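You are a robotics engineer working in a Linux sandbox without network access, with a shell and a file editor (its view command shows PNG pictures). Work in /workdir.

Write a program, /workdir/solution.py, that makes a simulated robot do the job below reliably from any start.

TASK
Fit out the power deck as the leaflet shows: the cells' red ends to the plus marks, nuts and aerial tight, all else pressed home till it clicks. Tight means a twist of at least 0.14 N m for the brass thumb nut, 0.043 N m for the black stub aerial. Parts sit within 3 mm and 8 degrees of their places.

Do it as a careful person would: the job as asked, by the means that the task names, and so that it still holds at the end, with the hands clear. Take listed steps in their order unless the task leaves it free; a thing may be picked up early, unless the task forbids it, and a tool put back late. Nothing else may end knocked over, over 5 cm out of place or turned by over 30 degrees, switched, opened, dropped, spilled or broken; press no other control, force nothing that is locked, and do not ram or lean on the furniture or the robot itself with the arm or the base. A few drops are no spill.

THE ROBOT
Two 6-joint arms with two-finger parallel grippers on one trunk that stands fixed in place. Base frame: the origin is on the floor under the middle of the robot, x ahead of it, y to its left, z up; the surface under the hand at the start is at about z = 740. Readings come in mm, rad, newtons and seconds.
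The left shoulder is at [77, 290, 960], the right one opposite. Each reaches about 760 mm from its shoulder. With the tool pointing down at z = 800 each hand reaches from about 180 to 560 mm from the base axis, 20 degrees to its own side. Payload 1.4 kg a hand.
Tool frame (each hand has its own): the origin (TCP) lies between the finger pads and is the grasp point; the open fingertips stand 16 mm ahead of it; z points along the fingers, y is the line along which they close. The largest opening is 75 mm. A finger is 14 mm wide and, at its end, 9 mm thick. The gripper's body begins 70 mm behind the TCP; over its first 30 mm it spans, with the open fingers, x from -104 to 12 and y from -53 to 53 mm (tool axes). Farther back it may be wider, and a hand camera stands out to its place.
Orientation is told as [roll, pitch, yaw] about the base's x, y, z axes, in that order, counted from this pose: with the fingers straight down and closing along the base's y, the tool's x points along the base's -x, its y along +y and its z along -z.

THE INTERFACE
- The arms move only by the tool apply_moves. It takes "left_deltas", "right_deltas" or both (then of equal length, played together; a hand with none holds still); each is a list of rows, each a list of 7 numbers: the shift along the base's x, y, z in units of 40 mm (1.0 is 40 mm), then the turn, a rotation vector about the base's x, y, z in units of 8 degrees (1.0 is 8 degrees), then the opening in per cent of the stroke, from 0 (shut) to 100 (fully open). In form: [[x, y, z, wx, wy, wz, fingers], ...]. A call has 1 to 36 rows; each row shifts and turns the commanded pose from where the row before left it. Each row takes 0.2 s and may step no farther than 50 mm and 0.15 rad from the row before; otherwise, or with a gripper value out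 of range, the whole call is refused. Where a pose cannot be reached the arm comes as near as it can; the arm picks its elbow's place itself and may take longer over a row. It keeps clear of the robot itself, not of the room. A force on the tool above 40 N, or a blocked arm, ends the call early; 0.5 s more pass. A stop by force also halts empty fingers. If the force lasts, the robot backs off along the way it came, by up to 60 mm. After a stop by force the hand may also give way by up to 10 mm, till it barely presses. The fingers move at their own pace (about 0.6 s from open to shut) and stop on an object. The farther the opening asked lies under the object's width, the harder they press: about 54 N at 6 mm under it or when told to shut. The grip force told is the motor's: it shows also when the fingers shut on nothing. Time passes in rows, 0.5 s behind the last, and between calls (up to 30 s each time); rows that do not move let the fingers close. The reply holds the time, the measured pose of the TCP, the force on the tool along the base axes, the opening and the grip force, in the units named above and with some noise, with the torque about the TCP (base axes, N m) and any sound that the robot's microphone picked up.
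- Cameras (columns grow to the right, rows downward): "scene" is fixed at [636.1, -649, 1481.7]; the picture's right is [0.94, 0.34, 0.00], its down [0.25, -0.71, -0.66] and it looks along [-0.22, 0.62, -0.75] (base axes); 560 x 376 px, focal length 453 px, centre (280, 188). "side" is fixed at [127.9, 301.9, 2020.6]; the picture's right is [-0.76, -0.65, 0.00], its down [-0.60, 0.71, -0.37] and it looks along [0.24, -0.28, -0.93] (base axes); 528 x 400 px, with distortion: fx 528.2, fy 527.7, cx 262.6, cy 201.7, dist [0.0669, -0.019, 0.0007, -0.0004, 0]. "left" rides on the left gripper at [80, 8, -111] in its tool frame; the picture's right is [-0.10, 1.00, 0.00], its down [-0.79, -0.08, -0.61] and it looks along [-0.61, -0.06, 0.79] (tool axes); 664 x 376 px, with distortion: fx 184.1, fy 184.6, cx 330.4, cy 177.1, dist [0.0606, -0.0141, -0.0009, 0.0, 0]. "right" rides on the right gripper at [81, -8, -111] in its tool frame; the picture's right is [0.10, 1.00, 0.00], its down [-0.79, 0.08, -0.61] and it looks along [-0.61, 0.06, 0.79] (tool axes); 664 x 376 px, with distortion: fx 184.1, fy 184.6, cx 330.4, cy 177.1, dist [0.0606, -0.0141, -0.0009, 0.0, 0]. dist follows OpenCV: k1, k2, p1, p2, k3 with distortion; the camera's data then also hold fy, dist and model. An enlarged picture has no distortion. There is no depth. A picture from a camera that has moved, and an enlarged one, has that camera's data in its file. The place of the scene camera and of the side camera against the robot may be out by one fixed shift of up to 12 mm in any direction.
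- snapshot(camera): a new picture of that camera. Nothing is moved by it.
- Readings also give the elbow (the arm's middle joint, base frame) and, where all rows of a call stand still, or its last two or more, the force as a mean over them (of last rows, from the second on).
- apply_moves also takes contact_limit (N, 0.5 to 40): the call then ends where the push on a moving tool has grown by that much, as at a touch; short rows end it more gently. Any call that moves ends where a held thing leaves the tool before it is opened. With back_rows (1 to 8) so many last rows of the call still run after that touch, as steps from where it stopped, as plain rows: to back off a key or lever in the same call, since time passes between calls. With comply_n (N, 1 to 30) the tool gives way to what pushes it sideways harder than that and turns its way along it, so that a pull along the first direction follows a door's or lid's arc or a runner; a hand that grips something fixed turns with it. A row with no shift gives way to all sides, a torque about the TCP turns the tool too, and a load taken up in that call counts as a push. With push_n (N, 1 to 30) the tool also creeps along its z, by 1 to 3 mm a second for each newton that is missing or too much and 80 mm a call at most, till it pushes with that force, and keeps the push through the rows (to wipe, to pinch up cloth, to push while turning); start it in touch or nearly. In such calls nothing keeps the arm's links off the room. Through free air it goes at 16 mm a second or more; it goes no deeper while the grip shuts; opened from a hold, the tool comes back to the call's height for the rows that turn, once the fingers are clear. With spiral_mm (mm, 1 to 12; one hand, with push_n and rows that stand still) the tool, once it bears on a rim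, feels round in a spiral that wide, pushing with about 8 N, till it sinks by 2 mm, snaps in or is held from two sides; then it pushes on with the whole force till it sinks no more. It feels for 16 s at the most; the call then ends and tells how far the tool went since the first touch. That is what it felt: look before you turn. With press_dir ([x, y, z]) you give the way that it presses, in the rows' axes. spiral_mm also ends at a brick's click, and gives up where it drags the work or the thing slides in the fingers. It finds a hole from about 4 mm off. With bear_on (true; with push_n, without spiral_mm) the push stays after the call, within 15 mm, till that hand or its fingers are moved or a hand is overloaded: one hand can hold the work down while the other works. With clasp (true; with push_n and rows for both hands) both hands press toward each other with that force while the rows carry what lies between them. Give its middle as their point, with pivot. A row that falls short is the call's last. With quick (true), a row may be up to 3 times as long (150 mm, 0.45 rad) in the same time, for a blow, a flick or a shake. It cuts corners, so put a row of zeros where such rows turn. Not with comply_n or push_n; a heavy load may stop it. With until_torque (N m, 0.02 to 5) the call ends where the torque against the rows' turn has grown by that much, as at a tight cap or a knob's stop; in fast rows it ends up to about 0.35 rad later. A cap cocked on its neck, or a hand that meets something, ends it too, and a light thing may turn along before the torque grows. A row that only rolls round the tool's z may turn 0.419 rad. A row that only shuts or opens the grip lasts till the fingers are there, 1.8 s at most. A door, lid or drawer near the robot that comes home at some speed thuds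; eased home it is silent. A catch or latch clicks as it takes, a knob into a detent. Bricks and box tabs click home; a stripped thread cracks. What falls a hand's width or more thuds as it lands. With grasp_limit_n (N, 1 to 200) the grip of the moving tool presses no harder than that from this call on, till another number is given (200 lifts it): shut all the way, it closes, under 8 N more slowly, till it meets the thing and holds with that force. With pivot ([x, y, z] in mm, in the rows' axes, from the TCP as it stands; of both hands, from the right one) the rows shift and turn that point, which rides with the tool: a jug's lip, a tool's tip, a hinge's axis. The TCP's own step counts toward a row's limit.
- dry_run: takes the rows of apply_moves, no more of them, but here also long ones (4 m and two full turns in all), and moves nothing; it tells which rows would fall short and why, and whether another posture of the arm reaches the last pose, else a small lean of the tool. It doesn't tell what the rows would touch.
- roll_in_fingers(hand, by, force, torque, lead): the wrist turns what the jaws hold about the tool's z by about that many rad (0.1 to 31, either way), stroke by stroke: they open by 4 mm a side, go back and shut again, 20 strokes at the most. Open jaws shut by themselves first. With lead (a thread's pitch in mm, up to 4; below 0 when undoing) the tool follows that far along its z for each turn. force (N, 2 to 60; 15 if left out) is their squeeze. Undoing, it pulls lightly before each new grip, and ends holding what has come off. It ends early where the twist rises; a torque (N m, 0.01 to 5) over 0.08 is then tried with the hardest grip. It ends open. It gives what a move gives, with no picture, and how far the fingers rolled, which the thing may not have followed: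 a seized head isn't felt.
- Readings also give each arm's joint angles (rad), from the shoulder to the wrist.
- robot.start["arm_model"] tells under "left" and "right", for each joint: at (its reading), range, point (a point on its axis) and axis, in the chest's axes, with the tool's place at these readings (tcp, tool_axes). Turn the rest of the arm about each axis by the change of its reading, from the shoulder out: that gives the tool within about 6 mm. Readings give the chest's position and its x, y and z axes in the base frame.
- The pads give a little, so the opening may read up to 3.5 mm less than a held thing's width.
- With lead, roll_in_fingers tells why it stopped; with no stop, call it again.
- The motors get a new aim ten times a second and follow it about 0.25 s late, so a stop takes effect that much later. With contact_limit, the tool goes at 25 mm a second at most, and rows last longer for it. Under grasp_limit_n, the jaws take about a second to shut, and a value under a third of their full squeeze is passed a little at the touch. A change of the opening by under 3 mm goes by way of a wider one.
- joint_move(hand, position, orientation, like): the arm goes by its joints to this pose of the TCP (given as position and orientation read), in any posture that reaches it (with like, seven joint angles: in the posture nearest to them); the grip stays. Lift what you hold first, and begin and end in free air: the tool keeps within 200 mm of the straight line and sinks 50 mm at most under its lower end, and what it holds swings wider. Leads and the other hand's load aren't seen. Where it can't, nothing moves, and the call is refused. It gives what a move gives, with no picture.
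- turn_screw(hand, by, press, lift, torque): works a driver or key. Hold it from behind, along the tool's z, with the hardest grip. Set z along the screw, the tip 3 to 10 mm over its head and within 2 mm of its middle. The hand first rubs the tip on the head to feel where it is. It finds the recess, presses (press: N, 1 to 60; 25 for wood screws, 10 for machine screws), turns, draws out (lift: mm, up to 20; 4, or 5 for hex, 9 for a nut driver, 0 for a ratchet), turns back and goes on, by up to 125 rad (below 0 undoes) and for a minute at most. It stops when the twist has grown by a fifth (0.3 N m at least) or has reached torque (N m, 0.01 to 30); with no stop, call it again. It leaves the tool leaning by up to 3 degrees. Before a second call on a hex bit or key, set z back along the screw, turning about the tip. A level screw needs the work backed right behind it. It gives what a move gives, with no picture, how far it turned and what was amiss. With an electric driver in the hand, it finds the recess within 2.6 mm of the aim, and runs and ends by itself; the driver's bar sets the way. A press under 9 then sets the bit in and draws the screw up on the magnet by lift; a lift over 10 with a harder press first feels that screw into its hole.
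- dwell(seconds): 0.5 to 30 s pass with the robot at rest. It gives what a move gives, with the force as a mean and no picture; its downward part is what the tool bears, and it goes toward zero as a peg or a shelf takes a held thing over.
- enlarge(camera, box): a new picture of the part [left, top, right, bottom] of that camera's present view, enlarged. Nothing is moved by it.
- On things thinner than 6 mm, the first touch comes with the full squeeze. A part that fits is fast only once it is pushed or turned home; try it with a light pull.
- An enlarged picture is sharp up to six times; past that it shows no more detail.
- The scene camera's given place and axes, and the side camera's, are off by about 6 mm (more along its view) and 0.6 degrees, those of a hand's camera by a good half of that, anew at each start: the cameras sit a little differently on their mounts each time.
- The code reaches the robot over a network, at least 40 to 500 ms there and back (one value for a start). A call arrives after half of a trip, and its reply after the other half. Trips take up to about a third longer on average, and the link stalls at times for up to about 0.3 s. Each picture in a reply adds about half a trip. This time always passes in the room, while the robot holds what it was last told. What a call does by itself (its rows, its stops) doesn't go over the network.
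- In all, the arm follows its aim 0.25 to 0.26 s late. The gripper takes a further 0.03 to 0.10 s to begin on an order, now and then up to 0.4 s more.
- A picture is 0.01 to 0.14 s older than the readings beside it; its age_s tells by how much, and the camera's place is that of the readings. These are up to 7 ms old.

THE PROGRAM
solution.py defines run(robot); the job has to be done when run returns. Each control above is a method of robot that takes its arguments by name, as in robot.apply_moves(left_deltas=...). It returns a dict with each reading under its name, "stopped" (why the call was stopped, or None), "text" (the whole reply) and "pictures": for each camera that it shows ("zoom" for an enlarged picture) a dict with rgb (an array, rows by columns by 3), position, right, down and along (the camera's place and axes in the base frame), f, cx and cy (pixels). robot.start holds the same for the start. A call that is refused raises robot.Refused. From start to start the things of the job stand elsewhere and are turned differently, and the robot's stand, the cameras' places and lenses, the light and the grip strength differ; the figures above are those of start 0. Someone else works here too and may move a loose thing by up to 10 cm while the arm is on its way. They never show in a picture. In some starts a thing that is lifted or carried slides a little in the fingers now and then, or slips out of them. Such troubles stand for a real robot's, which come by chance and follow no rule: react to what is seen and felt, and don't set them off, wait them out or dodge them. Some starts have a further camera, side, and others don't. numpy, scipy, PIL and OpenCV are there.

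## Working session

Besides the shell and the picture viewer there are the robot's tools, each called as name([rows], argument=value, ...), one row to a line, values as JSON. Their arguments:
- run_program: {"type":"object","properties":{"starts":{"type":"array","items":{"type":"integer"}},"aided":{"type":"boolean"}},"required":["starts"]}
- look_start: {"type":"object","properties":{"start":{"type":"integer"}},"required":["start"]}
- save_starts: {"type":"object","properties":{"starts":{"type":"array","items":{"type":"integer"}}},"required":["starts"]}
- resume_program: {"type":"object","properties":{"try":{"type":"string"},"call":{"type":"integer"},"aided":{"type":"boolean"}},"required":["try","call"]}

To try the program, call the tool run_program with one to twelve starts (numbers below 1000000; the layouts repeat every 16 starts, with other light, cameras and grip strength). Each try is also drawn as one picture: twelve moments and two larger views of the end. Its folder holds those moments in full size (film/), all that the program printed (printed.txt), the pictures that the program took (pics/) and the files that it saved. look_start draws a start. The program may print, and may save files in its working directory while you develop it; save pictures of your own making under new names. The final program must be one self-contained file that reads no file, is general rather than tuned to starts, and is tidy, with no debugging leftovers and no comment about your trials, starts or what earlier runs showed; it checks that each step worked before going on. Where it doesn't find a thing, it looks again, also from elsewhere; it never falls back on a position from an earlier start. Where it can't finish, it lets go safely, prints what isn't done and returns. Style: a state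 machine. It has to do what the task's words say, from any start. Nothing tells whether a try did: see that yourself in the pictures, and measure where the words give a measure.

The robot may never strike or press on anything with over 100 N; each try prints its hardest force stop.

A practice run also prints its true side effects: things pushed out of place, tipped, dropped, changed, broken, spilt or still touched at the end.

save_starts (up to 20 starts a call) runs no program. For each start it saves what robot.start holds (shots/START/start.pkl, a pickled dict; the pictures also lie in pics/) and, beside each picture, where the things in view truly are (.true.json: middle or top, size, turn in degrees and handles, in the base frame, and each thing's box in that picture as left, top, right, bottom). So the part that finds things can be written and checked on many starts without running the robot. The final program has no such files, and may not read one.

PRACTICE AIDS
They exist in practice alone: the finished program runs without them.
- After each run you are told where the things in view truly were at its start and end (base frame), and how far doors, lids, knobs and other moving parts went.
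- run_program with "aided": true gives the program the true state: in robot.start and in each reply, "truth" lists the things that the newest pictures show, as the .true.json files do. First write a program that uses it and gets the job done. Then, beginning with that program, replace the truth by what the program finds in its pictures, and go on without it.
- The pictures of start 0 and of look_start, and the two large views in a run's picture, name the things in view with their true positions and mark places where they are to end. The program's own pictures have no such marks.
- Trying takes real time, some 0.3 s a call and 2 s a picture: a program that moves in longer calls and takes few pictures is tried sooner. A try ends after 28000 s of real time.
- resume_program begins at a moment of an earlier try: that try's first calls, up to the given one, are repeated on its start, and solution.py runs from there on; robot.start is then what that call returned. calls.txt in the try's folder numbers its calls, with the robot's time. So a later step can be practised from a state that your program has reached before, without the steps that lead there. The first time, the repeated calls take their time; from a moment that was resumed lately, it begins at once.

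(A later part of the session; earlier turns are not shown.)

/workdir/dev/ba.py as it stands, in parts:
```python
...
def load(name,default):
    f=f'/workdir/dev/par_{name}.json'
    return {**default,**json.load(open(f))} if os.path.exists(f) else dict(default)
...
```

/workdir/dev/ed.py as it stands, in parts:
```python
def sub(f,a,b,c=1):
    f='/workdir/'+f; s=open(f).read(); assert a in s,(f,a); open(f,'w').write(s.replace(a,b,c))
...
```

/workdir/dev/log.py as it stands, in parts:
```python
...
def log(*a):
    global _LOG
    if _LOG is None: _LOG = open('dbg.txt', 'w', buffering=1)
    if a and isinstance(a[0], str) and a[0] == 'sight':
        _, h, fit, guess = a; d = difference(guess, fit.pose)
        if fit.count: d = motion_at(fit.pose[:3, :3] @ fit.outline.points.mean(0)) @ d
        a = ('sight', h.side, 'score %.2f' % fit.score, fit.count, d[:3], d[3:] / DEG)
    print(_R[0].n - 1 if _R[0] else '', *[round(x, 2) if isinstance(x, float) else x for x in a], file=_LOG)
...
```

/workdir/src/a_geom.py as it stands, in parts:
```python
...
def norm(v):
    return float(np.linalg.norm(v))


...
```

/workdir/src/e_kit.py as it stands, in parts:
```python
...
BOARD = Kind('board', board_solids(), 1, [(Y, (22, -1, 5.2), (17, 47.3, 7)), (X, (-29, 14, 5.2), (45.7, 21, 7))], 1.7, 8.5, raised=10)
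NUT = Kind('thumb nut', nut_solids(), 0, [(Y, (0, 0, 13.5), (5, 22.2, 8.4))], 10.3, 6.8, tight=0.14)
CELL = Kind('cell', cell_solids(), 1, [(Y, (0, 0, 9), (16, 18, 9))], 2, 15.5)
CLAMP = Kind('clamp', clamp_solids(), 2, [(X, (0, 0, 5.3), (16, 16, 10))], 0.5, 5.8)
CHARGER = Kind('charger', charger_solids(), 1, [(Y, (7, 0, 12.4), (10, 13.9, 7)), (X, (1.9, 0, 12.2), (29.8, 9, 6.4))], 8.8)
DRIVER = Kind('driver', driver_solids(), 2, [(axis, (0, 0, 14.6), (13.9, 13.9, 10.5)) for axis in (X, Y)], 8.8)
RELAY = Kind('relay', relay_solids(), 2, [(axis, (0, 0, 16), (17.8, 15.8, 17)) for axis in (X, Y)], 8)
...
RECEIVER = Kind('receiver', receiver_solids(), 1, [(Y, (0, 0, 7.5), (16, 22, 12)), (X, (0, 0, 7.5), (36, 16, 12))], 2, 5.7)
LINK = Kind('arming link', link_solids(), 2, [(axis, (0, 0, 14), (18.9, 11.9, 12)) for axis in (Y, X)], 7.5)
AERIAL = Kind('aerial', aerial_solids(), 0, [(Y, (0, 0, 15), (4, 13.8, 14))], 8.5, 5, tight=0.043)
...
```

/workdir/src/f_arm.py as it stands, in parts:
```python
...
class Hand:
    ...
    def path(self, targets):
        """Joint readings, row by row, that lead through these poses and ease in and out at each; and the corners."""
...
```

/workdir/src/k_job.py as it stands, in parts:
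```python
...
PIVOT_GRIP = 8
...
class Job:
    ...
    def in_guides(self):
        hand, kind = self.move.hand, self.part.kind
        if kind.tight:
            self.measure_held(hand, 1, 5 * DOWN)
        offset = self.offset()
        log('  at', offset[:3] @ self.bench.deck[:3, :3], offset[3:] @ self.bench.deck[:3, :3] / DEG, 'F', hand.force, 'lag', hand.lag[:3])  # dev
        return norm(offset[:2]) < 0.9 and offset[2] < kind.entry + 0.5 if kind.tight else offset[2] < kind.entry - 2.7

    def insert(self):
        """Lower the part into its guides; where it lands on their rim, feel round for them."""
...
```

```bash
cd /workdir && cat src/j_plan.py src/g_find.py
```

```text
# ---------------------------------------------------------------------------
# Planning: which hand takes a part, and how; and where it is put down on the way, if it must be
# ---------------------------------------------------------------------------

RELEASE_PLAY = 2.5
SLANTS = np.radians([(3.75 * k, lean) for k in range(-48, 48) for lean in ((0,) if k % 2 else (0, -8, 8, -15, 15))
                     if k % 2 == 0 or 8 < abs(k) < 16])


class Grasp:
    """The tool's pose in a part's frame as the fingers close, and once the part has settled between them."""

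    def __init__(self, tool, held, width, opening, tilt, spare, cost):
        self.tool, self.held, self.width, self.opening = tool, held, width, opening
        self.tilt, self.spare, self.cost = tilt, spare, cost


def place_pads(kind, pinch, turn, opening, up):
    """Where the tool, turned so, best lies on a pinch: its place, the room left under its tips, and a cost."""
    axis, middle, size = pinch
    grid = np.insert(np.mgrid[-3:4, -3:4].reshape(2, -1).T / 7, axis, 0, axis=1) * size
    half = np.eye(3)[axis] * size / 2 * (kind is not CELL)
    faces = np.array([grid + half, grid - half]) @ turn
    offsets = np.array([(x, 0, z) for x in np.arange(-9, 9.1, 1.5) for z in np.arange(2, 20, 0.5)])
    x, _, z = np.moveaxis(faces + offsets[:, None, None], -1, 0)
    covered = (np.abs(x) < 7) & (z < 16)
    face = size.prod() / size[axis]
    share = np.minimum(1, covered.mean(2).min(1) * face / min(face, 120))
    off_middle = np.linalg.norm(covered.sum(1) @ grid[:, :2] / np.maximum(covered.sum((1, 2)), 1)[:, None], axis=1)
    places = middle - offsets @ turn.T
    tips = np.vstack([solid.rings.reshape(-1, 3) for solid in gripper(opening).solids[0:4:3]]) @ turn.T
    spare = places @ up + (tips @ up).min() - kind.lowest(pose(turn=np.array([up] * 3)))
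    if turn[2, 2] < 0:
        spare = np.minimum(spare, places[:, 2] + tips[:, 2].min() - kind.floor)
    costs = 3 * (1 - share) ** 2 + 0.03 * off_middle ** 2 + 0.15 * np.maximum(0, 2.5 - spare) + 0.002 * (offsets[:, 0] ** 2 + 16 - offsets[:, 2])
    costs[(spare < 0.7) | (share < 0.15)] = np.inf
    best = costs.argmin()
    return places[best], spare[best], costs[best]


@functools.lru_cache(None)
def grasps(kind, up):
    """The ways to grip a part whose own axes have `up` pointing away from the table."""
    up, found = unit(up), []
    for rank, pinch in enumerate(kind.pinches):
        axis, middle, size = pinch
        for sign, (tilt, lean) in itertools.product((1, -1), SLANTS):
            closing = sign * np.eye(3)[axis]
            square = rot(closing * tilt) @ np.c_[np.cross(closing, [0, 0, -1]), closing, [0, 0, -1]]
            turn = square @ rot_x(lean)
            if turn[:, 2] @ up > -0.5 or abs(turn[:, 1] @ up) > 0.4 or (lean and not kind.fold):
                continue
            for play, penalty in ((5.5, 0), (3, 0.5)):
                opening = round(size[axis] * math.cos(lean) + size[2] * abs(math.sin(lean)) + 2 * play)
                place, spare, cost = place_pads(kind, pinch, turn, opening, up)
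                tool = pose(place, turn)
                if cost < math.inf and gripper(opening).distance(apply(inv(tool), kind.shape.cloud[::2])).min() > 0.2:
                    held = pose(middle + square @ turn.T @ (place - middle), square)
                    cost += penalty + 0.2 * rank + (lean / ((14 if kind is CELL else 8) * DEG)) ** 2
                    found.append(Grasp(tool, held, size[axis], opening, abs(tilt), spare, cost))
    return sorted(found, key=lambda grasp: grasp.cost)


def grasps_at(kind, where):
    """Every (grasp, pose of the part) for a part that lies so; a round part may be thought of as turned."""
    poses = [where @ symmetry for symmetry in kind.symmetries[:12]] if not kind.fold else [where]
    return [(grasp, other) for other in poses for grasp in grasps(kind, tuple(np.round(other[2, :3] * 25).astype(int)))]


UPRIGHT_FUSE = 12 * DEG


def hinge(tool):
    """The point of a fuse about which it turns between the pads, for this pose of the tool in its frame."""
    face = np.array([(x, 0, z) for x in np.linspace(-2.5, 2.5, 6) for z in np.linspace(7.5, 19, 12)])
    x, _, z = apply(inv(tool), face).T
    return np.average(face, axis=0, weights=((np.abs(x) < 7) & (z < 16)) + 1e-3) + [0, 0, 1]


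def slant_of(tool):
    """By how much the fingers lean across a fuse: positive where they point to its +x."""
    return math.atan2(tool[0, 2], -tool[2, 2])


def pivoted(tool, by):
    """The tool's pose in a fuse's frame once that has turned so far toward the fingers' line."""
    return turned_about(hinge(tool), rot_y(by * np.sign(slant_of(tool)))) @ tool


class Stroke:
    """A push of a fuse's blades against a wall. It leans by `lean` as they touch, and swings about their tips."""

    def __init__(self, wall, lean, tool):
        self.wall, self.lean = wall, lean
        self.angle = min(abs(slant_of(tool)), lean + 10 * DEG)
        facing = wall @ pose(turn=rot_z(0 if slant_of(tool) > 0 else math.pi))
        self.tools = [facing @ pose(turn=rot_y((lean - by) * np.sign(slant_of(tool)))) @ pivoted(tool, by)
                      for by in np.linspace(0, self.angle, 7)]
        self.after = pivoted(tool, self.angle)


class Move:
    """One hand takes a part, thought of as lying at `start`, and brings it to `goal`: a seat or a place on the table."""

    def __init__(self, cost, hand=None, grasp=None, start=None, goal=None, seat=None):
        self.cost, self.hand, self.grasp, self.start, self.goal, self.seat = cost, hand, grasp, start, goal, seat


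class Planner:
    """Weighs the ways to bring a thing to one of some seats.

    `mishaps` are (hand, tool pose) that did not work out. The open fingers keep `least_room` mm from what is known.
    """

    STAGING = 3.0

    def __init__(self, bench, hands, thing, seats, mishaps, least_room=0.3):
        self.bench, self.hands, self.thing, self.kind, self.seats = bench, hands, thing, thing.kind, seats
        self.mishaps, self.least_room = mishaps, least_room
        self.obstacles, self.known_costs = bench.obstacles(without=thing), {}

    def cost(self, hand, tool, opening):
        """How awkward it is to have the tool at this pose."""
        key = hand, opening, np.round(tool * 50).astype(int).tobytes()
        if key not in self.known_costs:
            self.known_costs[key] = math.inf
            shape = gripper(opening)
            heights = apply(tool, shape.corners)[:, 2] - TABLE_Z
            body = heights[shape.corners[:, 2] < -20].min()
            margin = min(hand.model.margin(tool), 0.3) if body > 3 and heights.min() > -3 else -1
            if margin > 0.04 and hand.model.margin(shifted(tool, [0, 0, 35])) > 0.02:
                known, unknown = self.obstacles.clearance(shape, tool, 12)
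                if known > self.least_room:
                    cost = 2 * max(0, 1 - margin / 0.25) ** 2 + 3 * max(0, 1 - known / 4) ** 2
                    cost += 3 * (1 - unknown / 12) ** 2 + 2 * max(0, 1 - body / 15) ** 2
                    cost += sum(2.5 * math.exp(-apart(tool, other) / 40) for whose, other in self.mishaps if whose is hand)
                    self.known_costs[key] = cost
        return self.known_costs[key]

    def stroke(self, hand, tool):
        """The cost of standing up a fuse that is held so, and the best stroke to begin with."""
        best, clamped = (math.inf, None), any(part.kind is CLAMP for part in self.bench.fitted)
        for lean in np.radians([25, 15, 35, 45]):
            model = Stroke(np.eye(4), lean, tool)
            extra = (lean / (45 * DEG)) ** 2 + 1.5 * (abs(slant_of(model.after)) / (25 * DEG)) ** 2
            for wall in (self.bench.deck @ wall for wall in WALLS if clamped or wall[2, 3] < 0):
                cost = extra + self.cost(hand, wall @ model.tools[0], 18) if extra < best[0] else math.inf
                if cost < best[0]:
                    cost += self.cost(hand, shifted(wall @ model.tools[-1], -2 * wall[:3, 0]), 18)
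                    best = min(best, (cost, Stroke(wall, lean, tool)), key=lambda option: option[0])
        return best

    def seating(self, hand, grasp):
        """The cost, the part's pose and the seat of the best way to seat a part held so."""
        held, tilt, flat = grasp.held, grasp.tilt, self.kind in FUSES and grasp.tilt > UPRIGHT_FUSE
        if tilt > (95 if flat else 60 if self.kind.fold else 7) * DEG:
            return math.inf, None, None
        if flat:
            held, tilt = pivoted(held, abs(slant_of(held))), 0.0
        opening, extra = round(grasp.width + 2 * RELEASE_PLAY), (tilt / (25 * DEG)) ** 2
        goals = [(self.bench.deck @ pose(seat) @ symmetry, seat) for seat in self.seats for symmetry in self.kind.symmetries]
        cost, goal, seat = min(((self.cost(hand, goal @ held, opening) + extra + self.strain(hand, goal @ held), goal, seat)
                                for goal, seat in goals), key=lambda option: option[0])
        if flat: cost += BIAS(grasp)  # dev
        return cost + (self.stroke(hand, grasp.held)[0] if flat and cost < math.inf else 0), goal, seat

    def strain(self, hand, tool):
        """A part that is screwed on wants the wrist near the middle of its range, and room to turn it."""
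        q = hand.model.joints(tool, np.zeros(6)) if self.kind.tight else None
        if q is None:
            return 0.0
        return 0.3 * q[5] ** 2 + 0.5 * sum(hand.model.margin(tool @ pose(turn=rot_z(roll))) < 0.1 for roll in (-1.5, -0.8, 0.8, 1.5))

    def picks(self):
        """Every way to take up the part, cheapest first."""
        moves = [Move(grasp.cost + self.cost(hand, start @ grasp.tool, grasp.opening), hand, grasp, start)
                 for grasp, start in grasps_at(self.kind, self.thing.pose) for hand in self.hands]
        return sorted((move for move in moves if move.cost < math.inf), key=lambda move: move.cost)

    def direct(self, picks):
        best = Move(math.inf)
        for pick in picks:
            if pick.cost >= best.cost:
                break
            cost, goal, seat = self.seating(pick.hand, pick.grasp)
            if pick.cost + cost < best.cost:
                best = Move(pick.cost + cost, pick.hand, pick.grasp, pick.start, goal, seat)
        return best

    def free_spots(self):
        """Poses on the table, spread round the deck, where there is room to put the part down; and how cramped each is."""
        bench = self.bench
        taken = bench.ceiling > 0
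        cells = np.round(apply(inv(bench.deck), self.obstacles.clouds[0])[:, :2] / bench.STEP).astype(int) + bench.MIDDLE
        taken[tuple(np.clip(cells, 0, np.array(taken.shape) - 1).T)] = True
        room = ndimage.distance_transform_edt(~ndimage.binary_closing(ndimage.binary_opening(taken, np.ones((2, 2))))) * bench.STEP
        room -= norm(np.ptp(apply(self.thing.pose, self.kind.shape.corners), axis=0)[:2]) / 2
        worth = np.minimum(room, 40) - 0.08 * np.linalg.norm(bench.places - bench.deck[:3, 3], axis=2)
        worth[(room < 6) | (bench.places[..., 0] < 230)] = -np.inf
        spots = []
        while len(spots) < 14 and worth.max() > -np.inf:
            best = np.unravel_index(worth.argmax(), worth.shape)
            spots.append((bench.places[best], max(0, 1 - room[best] / 25)))
            worth[np.linalg.norm(bench.places - bench.places[best], axis=2) < 55] = -np.inf
        return [(pose(spot, rot_z(k * math.pi / 6)), cramped) for spot, cramped in spots for k in range(12)]

    def putting(self, pick, goal):
        """The cost of putting the part down so."""
        tool = goal @ pick.grasp.held
        if tool[2, 2] > -0.45 or apply(tool, gripper(20).corners)[:, 2].min() < TABLE_Z + 0.3:
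            return math.inf
        return self.cost(pick.hand, tool, round(pick.grasp.width + 2 * RELEASE_PLAY) + 2)

    def staged(self, picks, posture, onward, limit=math.inf):
        """The first move of the best plan that puts the part down in a posture and grips it anew at an `onward` cost."""
        best, firsts = Move(limit), {}
        for pick in picks:
            if (posture.rest @ pick.grasp.held)[2, 2] < -0.45:
                firsts.setdefault((pick.hand, np.round(pick.grasp.held[:3, :3], 2).tobytes()), pick)
        seconds = [(grasp.cost + onward(hand, grasp), hand, grasp, start)
                   for grasp, start in grasps_at(self.kind, posture.rest) if firsts and grasp.cost < 3.5 for hand in self.hands]
        seconds = sorted((second for second in seconds if second[0] < math.inf), key=lambda second: second[0])[:60]
        for place, cramped in self.free_spots if seconds else ():
            base, then = self.STAGING + cramped, math.inf
            for cost, hand, grasp, start in seconds:
                if cost >= then or base + picks[0].cost + cost >= best.cost:
                    break
                then = min(then, cost + self.cost(hand, place @ start @ grasp.tool, grasp.opening))
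            for pick in firsts.values():
                if base + then + pick.cost >= best.cost:
                    break
                cost = base + then + pick.cost + self.putting(pick, place @ posture.rest)
                if cost < best.cost:
                    best = Move(cost, pick.hand, pick.grasp, pick.start, place @ posture.rest)
        return best

    def first_move(self, picks, reluctance=0.0):
        """The first move of the best plan, or None; `reluctance` counts against putting the part down."""
        moves = [self.direct(picks)]
        if picks and moves[0].cost > picks[0].cost + self.STAGING + reluctance:
            moves.append(self.staged(picks, self.kind.at_rest, lambda *way: self.seating(*way)[0], moves[0].cost - reluctance))
        if not any(move.hand for move in moves):
            # A part that lies on its back is first laid on its side.
            moves = [self.staged(picks, posture, lambda _, grasp: (grasp.tilt / (40 * DEG)) ** 8)
                     for posture in self.kind.postures if self.thing.pose[2, 2] + 0.3 < posture.rest[2, 2] < 0.9]
        return min((move for move in moves if move.hand), key=lambda move: move.cost, default=None)

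    def riddance(self, picks):
        """A move that only puts the part down somewhere free, as near to one of its postures as can be; or None."""
        best = Move(math.inf)
        for pick in picks[:10]:
            hanging = self.kind.posture(TOOL_DOWN @ pick.grasp.held[:3, :3].T)
            for rank, posture in enumerate([*self.kind.postures, hanging]):
                for place, cramped in self.free_spots:
                    cost = pick.cost + cramped + 3 * min(rank, 1) + 3 * (posture is hanging)
                    cost += self.putting(pick, place @ posture.rest) if cost < best.cost else 0
                    if cost < best.cost:
                        best = Move(cost, pick.hand, pick.grasp, pick.start, place @ posture.rest)
        return best if best.hand else None


# ---------------------------------------------------------------------------
# Finding things
# ---------------------------------------------------------------------------

SURE = 0.55
ON_TABLE = np.linalg.inv(spread(np.eye(4), [4, 4, 3], [2.5, 2.5, 8]))


class Thing:
    """Something on the bench: its pose, the covariance of that, and how well it matched when last seen."""

    def __init__(self, kind, where, covariance=ON_TABLE, quality=1.0):
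        self.kind, self.pose, self.covariance, self.quality = kind, where, covariance, quality
        self.examined = False

    @property
    def middle(self):
        return apply(self.pose, self.kind.middle)

    def near(self, other, margin=0.0):
        return norm(other.middle - self.middle) < other.kind.radius + self.kind.radius + margin

    def settled(self):
        """The thing set level, if it is all but level in one of its postures."""
        up = self.pose[2, :3]
        rest = max((posture.rest[2, :3] for posture in self.kind.postures), key=lambda other: other @ up)
        if rest @ up < math.cos(6 * DEG) and self.kind is not CELL:
            return self
        turn = rot(np.cross(rest, up))
        turn = self.pose[:3, :3] @ (turn @ rot(np.cross(rest, turn.T @ up)))
        return Thing(self.kind, pose(self.middle - turn @ self.kind.middle, turn), self.covariance, self.quality)

    def flipped(self):
        """The thing turned end for end where it lies."""
        return Thing(self.kind, turned_about(self.middle, rot_z(math.pi)) @ self.pose, self.covariance, self.quality)

    def blocker(self, camera, margin=0.5):
        return self.kind.shape, inv(camera) @ self.pose, margin


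class Load(Thing):
    """A part between the fingers, with its pose in the tool's frame."""

    def __init__(self, kind, where, width):
        super().__init__(kind, where)
        self.width = width

    @property
    def tilt(self):
        """The angle between the fingers and the way in which the part goes in."""
        return math.acos(np.clip(-self.pose[2, 2], -1, 1))


class Match:
    """A thing fitted to a view near where it was thought to be; with `search`, anywhere that its covariance allows."""

    def __init__(self, view, thing, blockers=(), search=False):
        shape, picture, axes = thing.kind.shape, view.picture, np.kron(np.eye(2), view.camera[:3, :3])
        blockers = view.blockers + list(blockers)
        guess, covariance = inv(view.camera) @ thing.pose, axes.T @ thing.covariance @ axes
        information = np.linalg.inv(covariance)
        self.fit = fit = (locate(picture, shape, guess, covariance, blockers) if search else
                          Fit(picture, shape, guess, guess, information, blockers, (8, 5, 3), 300))
        self.thing = Thing(thing.kind, view.camera @ fit.pose, thing.covariance, 0.0)
        self.agreement = self.likeness = 0.0
        if fit.count < 30:
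            return
        self.thing.covariance = axes @ np.linalg.inv(np.linalg.inv(fit.doubt(0.4, 0.5)) + information) @ axes.T
        surface, solids = shape.surface_from(inv(fit.pose)[:3, 3], 150)
        pixels, shown = picture.pixels(apply(fit.pose, surface)), view.at(view.free, apply(self.thing.pose, surface))
        colours = view.cues.likeness(shape.colours[solids], picture.sample(pixels[None])[0])
        self.agreement = fit.score ** 1.5 * min(1, 0.2 + colours[shown].sum() / max(shown.sum(), 1))
        self.inside, self.around = view.masks(shape, fit.pose)
        if len(self.around):
            solid = min(1.0, 1.35 - view.bare.flat[self.inside].mean())
            self.likeness = self.agreement * picture.contains(pixels, 14).mean() * shown.mean() ** 0.5 * solid

    def rate(self, explained):
        """The quality of the match: a thing also has to end where its shape does."""
        if self.likeness:
            self.thing.quality = self.likeness * min(1.0, explained.flat[self.around].mean() + 0.05) ** 2
        return self.thing.quality


class View:
    """A picture of the bench from a known place, with masks of what is free to see and of the bare table."""

    def __init__(self, picture, camera, deck, blockers):
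        self.picture, self.camera, self.blockers = picture, camera, blockers
        self.cues = Cues(picture, 2, 16, blockers)
        self.free = ~picture.covered(blockers)
        red, green, blue = np.moveaxis(cv2.medianBlur(picture.rgb.clip(0, 255).astype(np.uint8), 7).astype(np.float32), 2, 0)
        light = red + green + blue + 1
        warmth, plain = (red - blue) / light, np.abs(green / light - 0.33) < 0.04
        table_or_mat = plain & (((warmth > 0.08) & (warmth < 0.28)) | ((warmth < -0.13) & (warmth > -0.45)))
        light /= np.median(light[table_or_mat]) if table_or_mat.mean() > 0.02 else 350
        pixels = np.mgrid[:picture.size[1], :picture.size[0]][::-1].transpose(1, 2, 0)
        in_front = apply(inv(deck), ground(picture, camera, pixels))[..., 1] < 220
        bare = (table_or_mat & (light > 0.45)) | (plain & (np.abs(warmth) < 0.13) & (light > 1.05) & in_front)
        _, labels, sizes, _ = cv2.connectedComponentsWithStats(bare.astype(np.uint8), connectivity=4)
        self.bare = bare & (sizes[labels, cv2.CC_STAT_AREA] > 2500)
        self.explained = self.bare | ~self.free

    def at(self, mask, points, border=0):
        """A mask's values where these points show; false outside the picture."""
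        pixels = np.round(self.picture.pixels(apply(inv(self.camera), points))).astype(int)
        x, y = np.moveaxis(np.clip(pixels, 0, self.picture.size - 1), -1, 0)
        return self.picture.contains(pixels, border) & mask[y, x]

    def masks(self, shape, where):
        """The pixels of a shape and those of a narrow band round it, as flat indices."""
        inside = self.picture.covered([(shape, where, 0)]).astype(np.uint8)
        inner, outer = (cv2.dilate(inside, np.ones((2 * round(mm * self.picture.f / where[2, 3]) + 1,) * 2)) for mm in (2, 5))
        return np.flatnonzero(inside), np.flatnonzero(outer > inner)

    def explain(self, thing):
        self.explained |= self.picture.covered([thing.blocker(self.camera, 2.5)])

    def candidates(self, postures):
        """Rough matches of (kind, posture) pairs wherever the picture shows something not yet explained."""
        picture, found = self.picture, []
        step = self.cues.shrink * (2 * self.cues.reach + 1)
        busy = cv2.blur((~self.explained).astype(np.float32), (step + 10, step + 10))
        for pixel in np.mgrid[step // 2:picture.size[0]:step, step // 3:picture.size[1]:step].reshape(2, -1).T:
            if busy[pixel[1], pixel[0]] < 0.01 or norm(ground(picture, self.camera, pixel) - self.camera[:3, 3]) > 800:
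                continue
            for kind, posture in postures:
                score, where = posture.match(self.cues, self.camera, pixel)
                if score > 0.13:
                    found.append(Thing(kind, where, ON_TABLE, score))
        kept = []
        for thing in sorted(found, key=lambda thing: -thing.quality):
            rivals = [other for other in kept if norm(other.middle - thing.middle) < 0.8 * other.kind.radius]
            if not any(other.kind is thing.kind or other.quality > 3.5 * thing.quality for other in rivals):
                _, around = self.masks(thing.kind.shape, inv(self.camera) @ thing.pose)
                if len(around) and self.explained.flat[around].mean() > (0.1 if thing.quality > 0.35 else 0.45):
                    kept.append(thing)
        return kept

    def find(self, postures):
        """The things that the picture shows, each pixel going to the best match."""
        matches, found = [Match(self, thing) for thing in self.candidates(postures)], []
        taken = np.zeros(self.free.size, bool)
        while matches:
            best = max(matches, key=lambda match: match.rate(self.explained))
            if best.thing.quality < 0.3:
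                break
            found.append(best.thing)
            if best.thing.quality > 0.5:
                self.explain(best.thing)
            taken[best.inside] |= best.thing.kind is not STAND
            matches = [m for m in matches if m is not best and m.likeness and taken[m.inside].mean() < 0.4]
        return found
```

```bash
cd /workdir && cat dev/fake.py dev/t3.py dev/x_run.py dev/wrap.py dev/log.py dev/st.py dev/mk.sh dev/show.sh dev/c.py
```

```text
# logic test without the simulator: the world is as the program believes it
import sys,os; os.makedirs('/tmp/fake',exist_ok=True)
exec(open('/workdir/dev/st.py').read()); import json,time
LAY={int(k):v for k,v in json.load(open('/workdir/dev/layouts.json')).items()}
DK={n:(380,40,-90) for n in range(16)}; DK.update({0:(380,-60,-90),6:(330,-110,-90),9:(380,-110,-90),12:(346,262,-45),**{k:(330,-10,-90) for k in (3,4,10,11,15)}})
NAMES={'green main board':BOARD,'brass thumb nut':NUT,'teal round cell':CELL,'orange cell clamp':CLAMP,'finned motor driver':DRIVER,'green charger module':CHARGER,'red fuse':RED_FUSE,'blue fuse':BLUE_FUSE,'black relay':RELAY,'grey radio receiver':RECEIVER,'black stub aerial':AERIAL,'yellow arming link':LINK}
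OUT=[]
def log(*a):
    if a[0] in ('plan','replan','pivot','TROUBLE','no plan','  span') or os.environ.get('V'): OUT.append(' '.join(str(round(x,1)) if isinstance(x,float) else str(x) for x in a))
class Fake:
    class Refused(Exception): pass
    def __init__(s,n):
        s.start=pickle.load(open(f'/workdir/shots/{n}/start.pkl','rb')); s.r={k:v for k,v in s.start.items() if k!='pictures'}; s.calls=s.rows=0; s.turned=0
        s.aim={h:tool_pose(s.r[h+'_position'],s.r[h+'_orientation']) for h in ('left','right')}
    def apply_moves(s,grasp_limit_n=None,**kw):
        (k,rows),=kw.items(); h=k[:-7]; hand=[x for x in s.job.hands if x.side==h][0]; job=s.job; s.calls+=1; s.rows+=len(rows); before=s.aim[h]
        for r in rows:
            assert norm(r[:3])*40<=50 and norm(r[3:6])*8*DEG<=.15,r
            s.aim[h]=moved(s.aim[h],np.r_[np.array(r[:3])*40,np.array(r[3:6])*8*DEG])
            if hand.kinematics.inverse(s.aim[h]) is None: OUT.append('UNREACHABLE ROW')
        p=s.aim[h].copy(); low=apply(p,gripper(20).corners)[:,2].min()-TABLE_Z; rep=dict(s.r,stopped=None,text=''); gap=rows[-1][6]*.75
        if hand.held:
            w=p@hand.held.pose; low=min(low,hand.held.kind.lowest(w)-TABLE_Z)
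            if job.move.seat is not None and norm((w-job.move.goal)[:2,3])<4: low=min(low,(w-job.move.goal)[2,3]-4.5*bool(hand.held.kind.tight))
        if gap==0 and s.state!='push_home': gap=job.move.grasp.width-1
        push=max(0,-low); p[2,3]+=push; T=0.04
        if push>5 and hand.held and not hand.held.kind.tight: rep['heard']='snap'
        if s.state=='screw' and rows[-1][6]==0:
            s.turned-=sum(r[5] for r in rows)*8*DEG
            if s.turned>12: T=0.4 if s.turned>17 else .15; p=turned_about(p[:3,3],rot_z(T/5))@p
        elif s.state!='screw': s.turned=0
        s.r.update({h+'_position':p[:3,3].tolist(),h+'_orientation':Rotation.from_matrix(p[:3,:3]@TOOL_DOWN).as_euler('xyz').tolist(),h+'_finger_gap':gap,h+'_contact_force':[0,0,1.5*push],h+'_wrist_torque':[0,0,T]})
        rep.update(s.r); return rep
class V: camera=np.eye(4); blockers=[]
Bench.view=lambda s,hand,*a,**k:(V,True); Bench.observe=lambda *a:None
class Match:
    def __init__(s,view,thing,*a,**k): s.thing=Thing(thing.kind,thing.pose); s.agreement=s.score=.9; s.fit=s
def world(n):
    r=Fake(n); job=r.job=Job(r); x,y,a=DK[n]; b=job.bench=Bench(pose([x,y,748],rot_z(a*DEG))); L=apply(inv(b.deck),b.places)
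    for h in job.hands: h.model.sightings=[0]*(5 if n!=12 or h.side=='left' else 0)
    b.ceiling[(L[...,1]<280)&(L[...,1]>-140)&(L[...,0]>-310)&(L[...,0]<330)]=0; b.seen[:]=True
    for t in LAY[n]:
        if t['name'] in NAMES:
            K=NAMES[t['name']]; p=pose([*t['centre'][:2],TABLE_Z],rot_z(t['yaw']*DEG))@K.usual.rest
            if K is CELL: p[2,3]+=t['foot_top_z'][0]-740
            b.things.append(Thing(K,p)); b.ceiling[np.linalg.norm((b.places-t['centre'])[...,:2],axis=2)<K.radius+40]=0
    job.sought={}; return r,job
def go(r,job):
    state=job.choose
    while state:
        r.state=getattr(state,'__name__','recover')
        try: state=state()
        except (Blocked,Dropped) as e: OUT.append('in '+r.state); state=functools.partial(job.recover,e)
def brief():
    import re
    s=' | '.join(OUT); OUT.clear()
    s=re.sub(r'plan (?:\w+ )?(\w{4})\w* ([lr])\w+ tilt ([\d.]+) cost ([\d.]+) seat (None)?[^|]*',lambda m:'%s %s%.0f(%s)%s '%(m[1],m[2].upper(),float(m[3]),m[4],'>' if m[5] else ''),s)
    s=re.sub(r'pivot wall \[ *([-\d.]+) +([-\d.]+)[^]]*\] lean ([\d.]+) slant ([-\d.]+) by ([\d.]+)[^|]*',lambda m:'P%.0f,%.0f/%.0f/%.0f '%(float(m[1]),float(m[2]),float(m[3]),float(m[5])),s)
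    s=re.sub(r'replan tilt ([\d.]+) cost ([\d.]+) (None)?[^|]*',lambda m:'r%.0f(%s)%s '%(float(m[1]),m[2],'>' if m[3] else ''),s)
    return re.sub(r'  span (\d+) \d+',r's\1',s).replace('| ','')
if __name__=='__main__':
  for n in map(int,sys.argv[1:]):
    r,job=world(n); t=time.time(); go(r,job); print(n,'\n'.join(OUT) if os.environ.get('V') else brief(),'calls',r.calls,'rows',r.rows,'%.0fs'%(time.time()-t),flush=True)
# experiment: variants by start, skip a part on failure, over-tighten
import re as _re
def setup(self, robot):
    global VAR, PIVOT_GRIP, BIAS
    m=_re.search(r'start(\d+)',_os.getcwd()); VAR=int(m.group(1)) if m else int(robot.start['pictures']['left']['f']*977)
    PIVOT_GRIP=(8,5,12)[VAR%3]; want=(50,62,75,56)[VAR%4]
    BIAS=lambda g: ((g.tilt/DEG-want)/8)**2 if g.tilt>40*DEG and g.spare else 0
    log('variant',VAR,_os.getcwd(),PIVOT_GRIP,want)
Job.setup=setup
def give_up(self,why):
    log('GIVE UP',why); print('skip:',why); self.skips=getattr(self,'skips',0)+1
    if self.part is None or self.skips>5: return None
    for h in self.hands:
        if h.held: h.held=None; h.grip(h.gap+8); h.shift([0,0,30])
    K=self.part.kind
    for step in LEAFLET:
        for i,(k,s) in enumerate(step):
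            if k is K and any(s is t for t in self.part.seats): del step[i]; break
    self.part=None; self.troubles=0
    return self.choose
Job.give_up=give_up
_tighten=Job.tighten
def tighten(self,tools,idle):
    ok=_tighten(self,tools,idle); hand=self.move.hand; K=self.part.kind
    if ok and VAR%2==0 and (K is AERIAL or len(self.part.seats)==1):
        for again in range(2):
            hand.grip(self.move.grasp.width+7); hand.follow([hand.joints(t) for t in tools[1:]]); hand.grip(0)
            for tool in tools[-2::-2]:
                hand.follow([hand.joints(tool)]); log('  over','lag %.4f'%hand.wrist_lag,'T',hand.torque,'F',hand.force,hand.reply.get('heard',''))
                if 'heard' in hand.reply: return ok
    return ok
Job.tighten=tighten
_plan=Job.plan
def plan(self):
    if self.part.tries>6: return self.give_up('many tries')
    return _plan(self)
Job.plan=plan
_replan=Job.replan
def replan(self):
    if self.part.tries>7: return self.give_up('many tries')
    return _replan(self)
Job.replan=replan
_search=Job.search
def search_(self):
    if self.part.searches>1: return self.give_up('not found')
    return _search(self)
search_.__name__='search'; Job.search=search_
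# dev driver: logs states, keeps a pickled job for resume_program
import io as _io, os as _os, zlib as _zlib, base64 as _b64
class _P(_pickle.Pickler):
    def persistent_id(s, o):
        if isinstance(o, Logged): return ('robot',)
        if isinstance(o, Kind): return ('kind', o.name)
        if isinstance(o, Shape): return ('shape',)
        if isinstance(o, Posture): return ('none',)
        if isinstance(o, type) and o.__module__ == __name__: return ('class', o.__name__)
        if isinstance(o, np.ndarray) and o.dtype == np.uint8 and o.ndim == 3: return ('zeros', o.shape)
    def reducer_override(s, o):
        return NotImplemented
def _dump(job, state):
    b = _io.BytesIO(); places = job.bench.places; job.bench.places = None
    _P(b).dump((job, state.__name__)); job.bench.places = places
    with open('states.pkl', 'ab') as f: _pickle.dump((_R[0].n - 1, state.__name__, job.part and job.part.kind.name, _zlib.compress(b.getvalue())), f)
def _load(robot, blob):
    kinds = {k.name: k for k in globals().values() if isinstance(k, Kind)}
    class U(_pickle.Unpickler):
        def persistent_load(s, p):
            return robot if p[0] == 'robot' else kinds[p[1]] if p[0] == 'kind' else globals()[p[1]] if p[0] == 'class' else np.zeros(p[1], np.uint8) if p[0] == 'zeros' else None
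    job, name = U(_io.BytesIO(_zlib.decompress(blob))).load()
    job.bench.places = Bench(job.bench.deck).places; job.bench.set_fitted(job.bench.fitted)
    fresh = Job.__new__(Job); fresh.__dict__.update(_fresh(robot, job)); fresh.__dict__.update({k: v for k, v in job.__dict__.items() if k != 'postures'})
    return fresh, name
def _fresh(robot, job):
    global Hand
    H = Hand; Hand = lambda r, s: None
    try: return Job(robot).__dict__
    finally: Hand = H
RESUME = None
def _begin(robot):
    if RESUME is None:
        job = Job(robot); return job, job.find_deck
    job, name = _load(robot, _b64.b64decode(RESUME)); return job, getattr(job, name)
def BIAS(grasp): return 0.0
def run(robot):
    job, state = _begin(robot)
    if hasattr(job, 'setup'): job.setup(robot)
    while state:
        name = getattr(state, '__name__', 'recover')
        if job.bench and name not in ('survey', 'recover'): _dump(job, state)
        if name == 'choose': log('== choose  t', max(h.reply['t'] for h in job.hands), 'cpu', round(_time.process_time()))
        try: state = state()
        except (Blocked, Dropped, robot.Refused) as trouble: state = functools.partial(job.recover, trouble)
        except Exception as e:
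            import traceback; log(traceback.format_exc()); print('CRASH', repr(e)[:80]); state = job.give_up('crash')
_run = run
def run(robot):
    import traceback
    try: _run(robot if isinstance(robot, Logged) else Logged(robot))
    except Exception as e: log(traceback.format_exc()); print('CRASH', repr(e)[:100])
    log('cpu', _time.process_time())


# ---- development only ----
import pickle as _pickle, time as _time
np.set_printoptions(precision=2, suppress=True, linewidth=200)
_LOG = None; _R = [None]
def log(*a):
    global _LOG
    if _LOG is None: _LOG = open('dbg.txt', 'w', buffering=1)
    if a and isinstance(a[0], str) and a[0] == 'sight':
        _, h, fit, guess = a; d = difference(guess, fit.pose)
        if fit.count: d = motion_at(fit.pose[:3, :3] @ fit.outline.points.mean(0)) @ d
        a = ('sight', h.side, 'score %.2f' % fit.score, fit.count, d[:3], d[3:] / DEG)
    print(_R[0].n - 1 if _R[0] else '', *[round(x, 2) if isinstance(x, float) else x for x in a], file=_LOG)
def keep(tag, **things):
    with open('keep.pkl', 'ab') as f: _pickle.dump((_R[0].n - 1, tag, things), f)
class Logged:
    def __init__(self, robot):
        self._r = robot; self.Refused = robot.Refused; self.start = robot.start; self.log = []; self.n = 0
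        self.f = open('log.pkl', 'wb'); _R[0] = self
        self._put('start', {}, robot.start, 0)
    def _put(self, name, kw, r, dt):
        r2 = dict(r); r2['pictures'] = {c: {k: v for k, v in p.items() if k != 'rgb'} for c, p in r.get('pictures', {}).items()}
        _pickle.dump((self.n, name, kw, r2, dt), self.f); self.f.flush(); self.n += 1
    def __getattr__(self, name):
        def call(**kw):
            t = _time.time()
            r = getattr(self._r, name)(**kw)
            self._put(name, kw, r, _time.time() - t)
            return r
        return call
import sys,glob,pickle; sys.path.insert(0,'/workdir/dev')
from data import *
for f in sorted(glob.glob('/workdir/src/[a-z]_*.py')): exec(compile(open(f).read(),f,'exec'))
exec(open('/workdir/dev/log.py').read()); exec(open('/workdir/dev/x_run.py').read())
def log(*a):
    if VERBOSE and not (isinstance(a[0],str) and a[0]=='sight'): print(*a)
VERBOSE=True
def states(run):
    out=[]
    with open(f'/workdir/runs/{run}/states.pkl','rb') as f:
        while True:
            try: out.append(pickle.load(f))
            except EOFError: break
    return out
def job_at(run,call,name=None):
    s=[s for s in states(run) if s[0]<=call and name in (None,s[1])][-1]; print('state',s[:3])
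    return _load(None,s[3])[0]
def picture_at(run,n,balance=1.0,P={}):
    if run not in P: P[run]=pictures(run)
    m=dict(P[run][n]['meta']); m['rgb']=rgb(P[run][n]); return Picture(m,balance)
def overlay(p,items,name='/workdir/pics/m.png',scale=1.5):
    im=cv2.resize(p.rgb.clip(0,255).astype(np.uint8),None,fx=scale,fy=scale,interpolation=cv2.INTER_CUBIC)
    for k,(shape,where) in enumerate(items):
        o=Outline(p,shape,where)
        if len(o):
            for x,y in (o.project(where)[1]+.5)*scale: cv2.circle(im,(int(x),int(y)),0,[(255,0,255),(0,255,0),(255,255,0)][k%3],1)
    if name: cv2.imwrite(name,im[:,:,::-1])
    return im
#!/bin/bash
# mk.sh [dev files...] : build solution.py from src (+ dev wrappers)
cd /workdir; cat src/[a-z]_*.py > solution.py; if [ $# -gt 0 ]; then cat dev/log.py "$@" >> solution.py; fi; python3 -m py_compile solution.py && wc -l solution.py
#!/bin/bash
# show.sh run from to [grep -v pattern]
awk -v a=$2 -v b=$3 '$1>=a && $1<=b' /workdir/runs/$1/dbg.txt | grep -v "route.*\[0\]" | grep -Ev "${4:-zzzz}" | sed -E 's/ +/ /g; s/stopped in row ([0-9]+) \((left|right) hand\): the force on the tool changed.*/STOP \1/' | cut -c1-${W:-200}
import sys; sys.path.insert(0,'/workdir/dev')
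from data import *
np.set_printoptions(precision=2,suppress=True,linewidth=200)
cs=calls(sys.argv[1])
for n,name,kw,r,dt in cs[int(sys.argv[2]):int(sys.argv[3])+1]:
    if name=='enlarge': print(n,'pic'); continue
    side='left' if 'left_deltas' in kw else 'right'; rows=np.array(kw[side+'_deltas'])
    print(n,side[0],len(rows),'d',rows[:,:3].sum(0)*40,'open %.0f'%(rows[-1,6]*.75),{k:v for k,v in kw.items() if 'deltas' not in k and k!='press_dir'},'->',r[side+'_position'],'F',r[side+'_contact_force'],'gap',r[side+'_finger_gap'],r[side+'_grip_force'],(r['stopped'] or '')[:70],r.get('heard',''))
```

```bash
cd /workdir && (timeout 500 python3 dev/fake.py 1 > /tmp/f1.txt 2>&1 &) ; timeout 500 python3 dev/fake.py 3 > /tmp/f3.txt 2>&1; sleep 5; cut -c1-1500 /tmp/f1.txt /tmp/f3.txt
```

```text
not done: the aerial would not go in
1 boar L0(0.5) plan thumb nut left tilt 0.0 cost 0.4 seat (98, 0, 9.7) spare 1.7 width 22.2 [ 0.  0. 28.] 0.3 s30 plan thumb nut left tilt 0.0 cost 0.4 seat (-6, 0, 9.7) spare 1.7 width 22.2 [ 0.  0. 28.] 0.3 s30 cell R15(1.2) cell L22(1.8) clam R15(0.7) char R8(1.0) driv R0(0.0) driv L0(0.1) fuse R98(5.9)> fuse L41(2.4) P-96,-30/25/35 r6(0.6) fuse L41(2.8) P-96,-30/25/35 r6(0.8) rela R0(0.2) rece R15(0.6) link R0(1.1) aeri R15(3.4)> aeri L0(0.1) r0(0.7) r0(0.9) r0(1.6) r0(1.7) r0(2.3) r0(2.4) r0(3.2) r0(0.0)>  calls 594 rows 3382 180s
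not done: the aerial was not found
3 boar L0(0.5) plan thumb nut left tilt 15.0 cost 3.9 seat None spare 1.1 width 22.2 [-7.99  0.   27.54] 0.3 plan thumb nut left tilt 33.8 cost 4.0 seat None spare 1.0 width 22.2 [12.    0.   26.22] 0.3 plan thumb nut right tilt 0.0 cost 0.4 seat (98, 0, 9.7) spare 1.7 width 22.2 [ 0.  0. 28.] 0.3 s30 plan thumb nut right tilt 0.0 cost 0.4 seat (-6, 0, 9.7) spare 1.7 width 22.2 [ 0.  0. 28.] 0.3 s30 cell L8(0.1) cell L8(0.8) clam R15(0.7) char R0(0.5) driv R8(0.1) driv R0(0.1) fuse R52(3.4) P115,-46/35/45 r8(0.8) fuse R105(6.7)> fuse L41(2.8) P-96,-30/25/35 r6(0.8) rela L0(0.2) rece L8(0.8) link L0(0.0) aeri R30(3.4)> aeri R0(0.1) r0(0.7) r0(0.9) r0(1.6) r0(1.7) r0(2.3) r0(2.4) r0(3.2) r0(0.0)> in put_down TROUBLE Blocked('a pose is out of reach') calls 841 rows 6428 286s
```

View /workdir/start0/pics/000_scene.png

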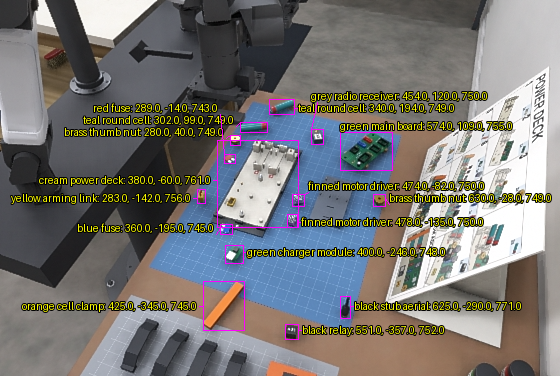

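```bash
cd /workdir && cat dev/ed.py && python3 - <<'E'
import sys; sys.path.insert(0,'dev')
from ed import *
sub('src/k_job.py',"offset[2] < kind.entry + 0.5 if kind.tight","offset[2] < kind.entry + 1.5 if kind.tight")
s=open('dev/t3.py').read()
s=s.replace("""    PIVOT_GRIP=(8,5,12)[VAR%3]; want=(50,62,75,56)[VAR%4]
""","""    PIVOT_GRIP=(8,5,12)[VAR%3]; want=(50,62,75,56)[VAR//2%4]
    global ONLY, T0
    T0=_time.time()
    ONLY=(BOARD,NUT,RECEIVER,LINK,AERIAL) if VAR in (100,102,105,108,111) else (BOARD,CLAMP,CHARGER,DRIVER,BLUE_FUSE,RED_FUSE,RELAY) if VAR!=109 else (BOARD,CELL,CLAMP,BLUE_FUSE,RED_FUSE,RECEIVER,LINK)
""")
s+='''
_missing=Job.missing
def missing(self):
    if _time.time()-T0>2900: log('TIME'); return []
    steps=[[(k,s) for k,s in step if k in ONLY] for step in _missing(self)]
    return [s for s in steps if s]
Job.missing=missing
'''
s=s.replace("if self.part.tries>6:","if self.part.tries>6 or _time.time()-T0>3100:").replace("if self.part.tries>7:","if self.part.tries>7 or _time.time()-T0>3100:")
open('dev/t3.py','w').write(s)
E
dev/mk.sh dev/x_run.py dev/t3.py dev/wrap.py; grep -n "VAR\|variant" runs/017*/dbg.txt | head -5; ls runs | tail -8; df -h /workdir | tail -1; du -sh runs
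```

```text
def sub(f,a,b,c=1):
    f='/workdir/'+f; s=open(f).read(); assert a in s,(f,a); open(f,'w').write(s.replace(a,b,c))
def between(f,a,b,new):
    f='/workdir/'+f; s=open(f).read(); i=s.index(a); j=s.index(b,i) if b else len(s); open(f,'w').write(s[:i]+new+s[j:])
2480 solution.py
015_start16
015_start25
016_start17
016_start24
017_start16
017_start17
017_start19
017_start22
/dev/vda        252G  2.5G   79G   3% /
843M	runs
```

```bash
cd /workdir && head -5 runs/017_start16/dbg.txt; ls runs/017_start16 | head -20; grep -n "cwd\|VAR" dev/t2.py dev/e*.py | head; python3 - <<'E'
import pickle,numpy as np
for n in range(16):
    s=pickle.load(open(f'shots/{n}/start.pkl','rb')); print(n,s['left_position'],s['right_position'],s['pictures']['left']['f'],list(s['pictures']))
E
cat shots/0/pics/000_scene.true.json | head -c 1500
```

```text
2 deck left 0.49 0.8 1518
4 sight left score 0.99 308 [ 0.94 -4.36  1.08] [0.33 0.08 0.11]
6 sight left score 0.98 307 [-0.01 -0.02 -0.09] [0.16 0.03 0.1 ]
6 route right [0]
7 route left [0]
calls.txt
dbg.txt
film
film.png
log.pkl
pics
printed.txt
solution.py
states.pkl
0 [302.5, 141.6, 980.2] [308.7, -128.3, 959.0] 184.1 ['scene', 'right', 'left', 'side']
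1 [349.8, 183.3, 959.1] [260.5, -460.7, 957.9] 184.1 ['scene', 'right', 'left', 'side']
2 [334.7, 263.4, 958.8] [294.9, -402.2, 955.4] 184.1 ['scene', 'right', 'left', 'side']
3 [338.2, 203.8, 958.9] [306.4, -133.5, 959.0] 184.1 ['scene', 'right', 'left', 'side']
4 [345.6, 193.5, 958.6] [271.6, -451.7, 991.4] 184.1 ['scene', 'right', 'left', 'side']
5 [306.2, 134.8, 982.3] [322.7, -89.1, 958.8] 184.1 ['scene', 'right', 'left', 'side']
6 [267.7, 50.0, 980.8] [336.1, -257.1, 1021.4] 184.1 ['scene', 'right', 'left', 'side']
7 [320.8, 230.5, 985.4] [298.2, -401.4, 957.1] 184.1 ['scene', 'right', 'left', 'side']
8 [366.4, 295.1, 958.6] [287.1, -422.9, 1012.8] 184.1 ['scene', 'right', 'left', 'side']
9 [273.2, 22.9, 959.1] [281.1, -277.2, 992.0] 184.1 ['scene', 'right', 'left', 'side']
10 [321.6, 91.8, 959.0] [309.3, -245.9, 958.5] 184.1 ['scene', 'right', 'left', 'side']
11 [296.7, 152.7, 1014.7] [271.4, -450.9, 988.4] 184.1 ['scene', 'right', 'left', 'side']
12 [302.6, 356.5, 958.5] [315.6, -348.0, 957.1] 184.1 ['scene', 'right', 'left', 'side']
13 [348.7, 231.7, 958.7] [279.4, -434.2, 979.4] 184.1 ['scene', 'right', 'left', 'side']
14 [279.3, 182.6, 1010.2] [282.3, -427.3, 957.1] 184.1 ['scene', 'right', 'left', 'side']
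15 [299.1, 149.5, 995.7] [280.5, -431.8, 1011.8] 184.1 ['scene', 'right', 'left', 'side']
{"time_s": 0.0, "things": [{"name": "green main board", "centre": [574.0, 109.0, 755.0], "size": [120.0, 58.0, 11.0], "yaw": -115.0, "tilt": 0, "foot_top_z": [750.0, 761.0], "box": [340, 132, 392, 170]}, {"name": "brass thumb nut", "centre": [280.0, 40.0, 749.0], "size": [22.0, 22.0, 18.0], "yaw": 147.0, "tilt": 0, "foot_top_z": [740.0, 758.0], "box": [230, 135, 240, 145]}, {"name": "brass thumb nut", "centre": [630.0, -28.0, 749.0], "size": [22.0, 22.0, 18.0], "yaw": -55.0, "tilt": 0, "foot_top_z": [740.0, 758.0], "box": [373, 194, 385, 206]}, {"name": "teal round cell", "centre": [340.0, 194.0, 749.0], "size": [65.0, 18.0, 18.0], "yaw": -130.0, "tilt": 0, "foot_top_z": [740.0, 758.0], "box": [269, 99, 294, 114]}, {"name": "teal round cell", "centre": [302.0, 99.0, 749.0], "size": [65.0, 18.0, 18.0], "yaw": 29.0, "tilt": 0, "foot_top_z": [740.0, 758.0], "box": [240, 122, 267, 132]}, {"name": "orange cell clamp", "centre": [425.0, -345.0, 745.0], "size": [16.0, 94.0, 11.0], "yaw": -14.0, "tilt": 0, "foot_top_z": [740.0, 751.0], "box": [203, 281, 244, 330]}, {"name": "finned motor driver", "centre": [478.0, -135.0, 750.0], "size": [16.0, 22.0, 20.0], "yaw": 5.0, "tilt": 0, "foot_top_z": [740.0, 760.0], "box": [287, 214, 297, 227]}, {"name": "finned motor driver", "centre": [474.0, -82.0, 750.0], "size": [16.0, 22.0, 20.0], "yaw": 122.0, "tilt": 0, "foot_top_z": [740.0, 760.0], "box": [292, 194, 304, 206]}, {"name": "green charger module", "centre": [400.0, -246.0, 748.0], "siz
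```

```bash
cd /workdir && python3 - <<'E'
import sys,pickle; sys.path.insert(0,'dev')
from data import *
import glob
T=[]
for n in range(16):
    s=pickle.load(open(f'shots/{n}/start.pkl','rb')); T.append([round(x) for x in s['left_position'][:2]+s['right_position'][:2]])
for r in ('017_start16','017_start17','017_start19','017_start22','016_start24','015_start25'):
    with open(f'runs/{r}/log.pkl','rb') as f: c=pickle.load(f)[3]
    v=np.r_[c['left_position'][:2],c['right_position'][:2]]; d=np.linalg.norm(np.array(T)-v,axis=1); print(r,d.argmin(),np.sort(d)[:2].round())
s=open('dev/t3.py').read()
a=s.index("    m=_re.search"); b=s.index("\n",a)
s=s[:a]+"    VAR=int(np.linalg.norm(np.array(%s)-np.r_[robot.start['left_position'][:2],robot.start['right_position'][:2]],axis=1).argmin())"%T+s[b:]
s=s.replace("VAR in (100,102,105,108,111)","VAR in (0,2,5,6,12)").replace("VAR!=109","VAR!=13")
open('dev/t3.py','w').write(s)
E
dev/mk.sh dev/x_run.py dev/t3.py dev/wrap.py; sed -n 1,12p dev/t3.py | cut -c1-220
```

```text
017_start16 11 [16. 21.]
017_start17 11 [44. 52.]
017_start19 3 [39. 62.]
017_start22 6 [29. 49.]
016_start24 13 [28. 28.]
015_start25 6 [68. 87.]
2480 solution.py
# experiment: variants by start, skip a part on failure, over-tighten
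import re as _re
def setup(self, robot):
    global VAR, PIVOT_GRIP, BIAS
    VAR=int(np.linalg.norm(np.array([[302, 142, 309, -128], [350, 183, 260, -461], [335, 263, 295, -402], [338, 204, 306, -134], [346, 194, 272, -452], [306, 135, 323, -89], [268, 50, 336, -257], [321, 230, 298, -401], [
    PIVOT_GRIP=(8,5,12)[VAR%3]; want=(50,62,75,56)[VAR//2%4]
    global ONLY, T0
    T0=_time.time()
    ONLY=(BOARD,NUT,RECEIVER,LINK,AERIAL) if VAR in (0,2,5,6,12) else (BOARD,CLAMP,CHARGER,DRIVER,BLUE_FUSE,RED_FUSE,RELAY) if VAR!=13 else (BOARD,CELL,CLAMP,BLUE_FUSE,RED_FUSE,RECEIVER,LINK)
    BIAS=lambda g: ((g.tilt/DEG-want)/8)**2 if g.tilt>40*DEG and g.spare else 0
    log('variant',VAR,_os.getcwd(),PIVOT_GRIP,want)
Job.setup=setup
```

```bash
cd /workdir && python3 - <<'E'
import json
L=json.load(open('dev/layouts.json'))
T={int(k):[[t['name'],*t['centre'][:2]] for t in v if t['name'] in ('black relay','yellow arming link','green charger module','orange cell clamp','green main board','grey radio receiver','black stub aerial')] for k,v in L.items()}
s=open('dev/t3.py').read()
a=s.index("    VAR=int(np"); b=s.index("\n",a)
s=s[:a]+"    VAR=layout_of(robot)"+s[b:]
open('dev/t3.py','w').write(s)
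open('dev/lay.py','w').write('''_LAY=%r
def layout_of(robot):
    try:
        tr=robot.start['truth']; tr=tr['things'] if isinstance(tr,dict) else tr
        return min(_LAY,key=lambda n:np.median([math.hypot(t['centre'][0]-x,t['centre'][1]-y) for t in tr for name,x,y in _LAY[n] if name==t['name']]))
    except Exception as e:
        log('no layout',repr(e),str(robot.start.get('truth'))[:300]); return int(robot.start['left_position'][0]*10)%%16
'''%T)
E
dev/mk.sh dev/x_run.py dev/lay.py dev/t3.py dev/wrap.py; python3 - <<'E'
import os; os.chdir('/tmp'); 
import sys,json,pickle; sys.path.insert(0,'/workdir'); import solution as S
class R: pass
for n in (0,5,12):
    r=R(); r.start={'truth':json.load(open(f'/workdir/shots/{n}/pics/000_scene.true.json'))['things']}; print(S.layout_of(r))
E
```

```text
2487 solution.py
0
5
12
```

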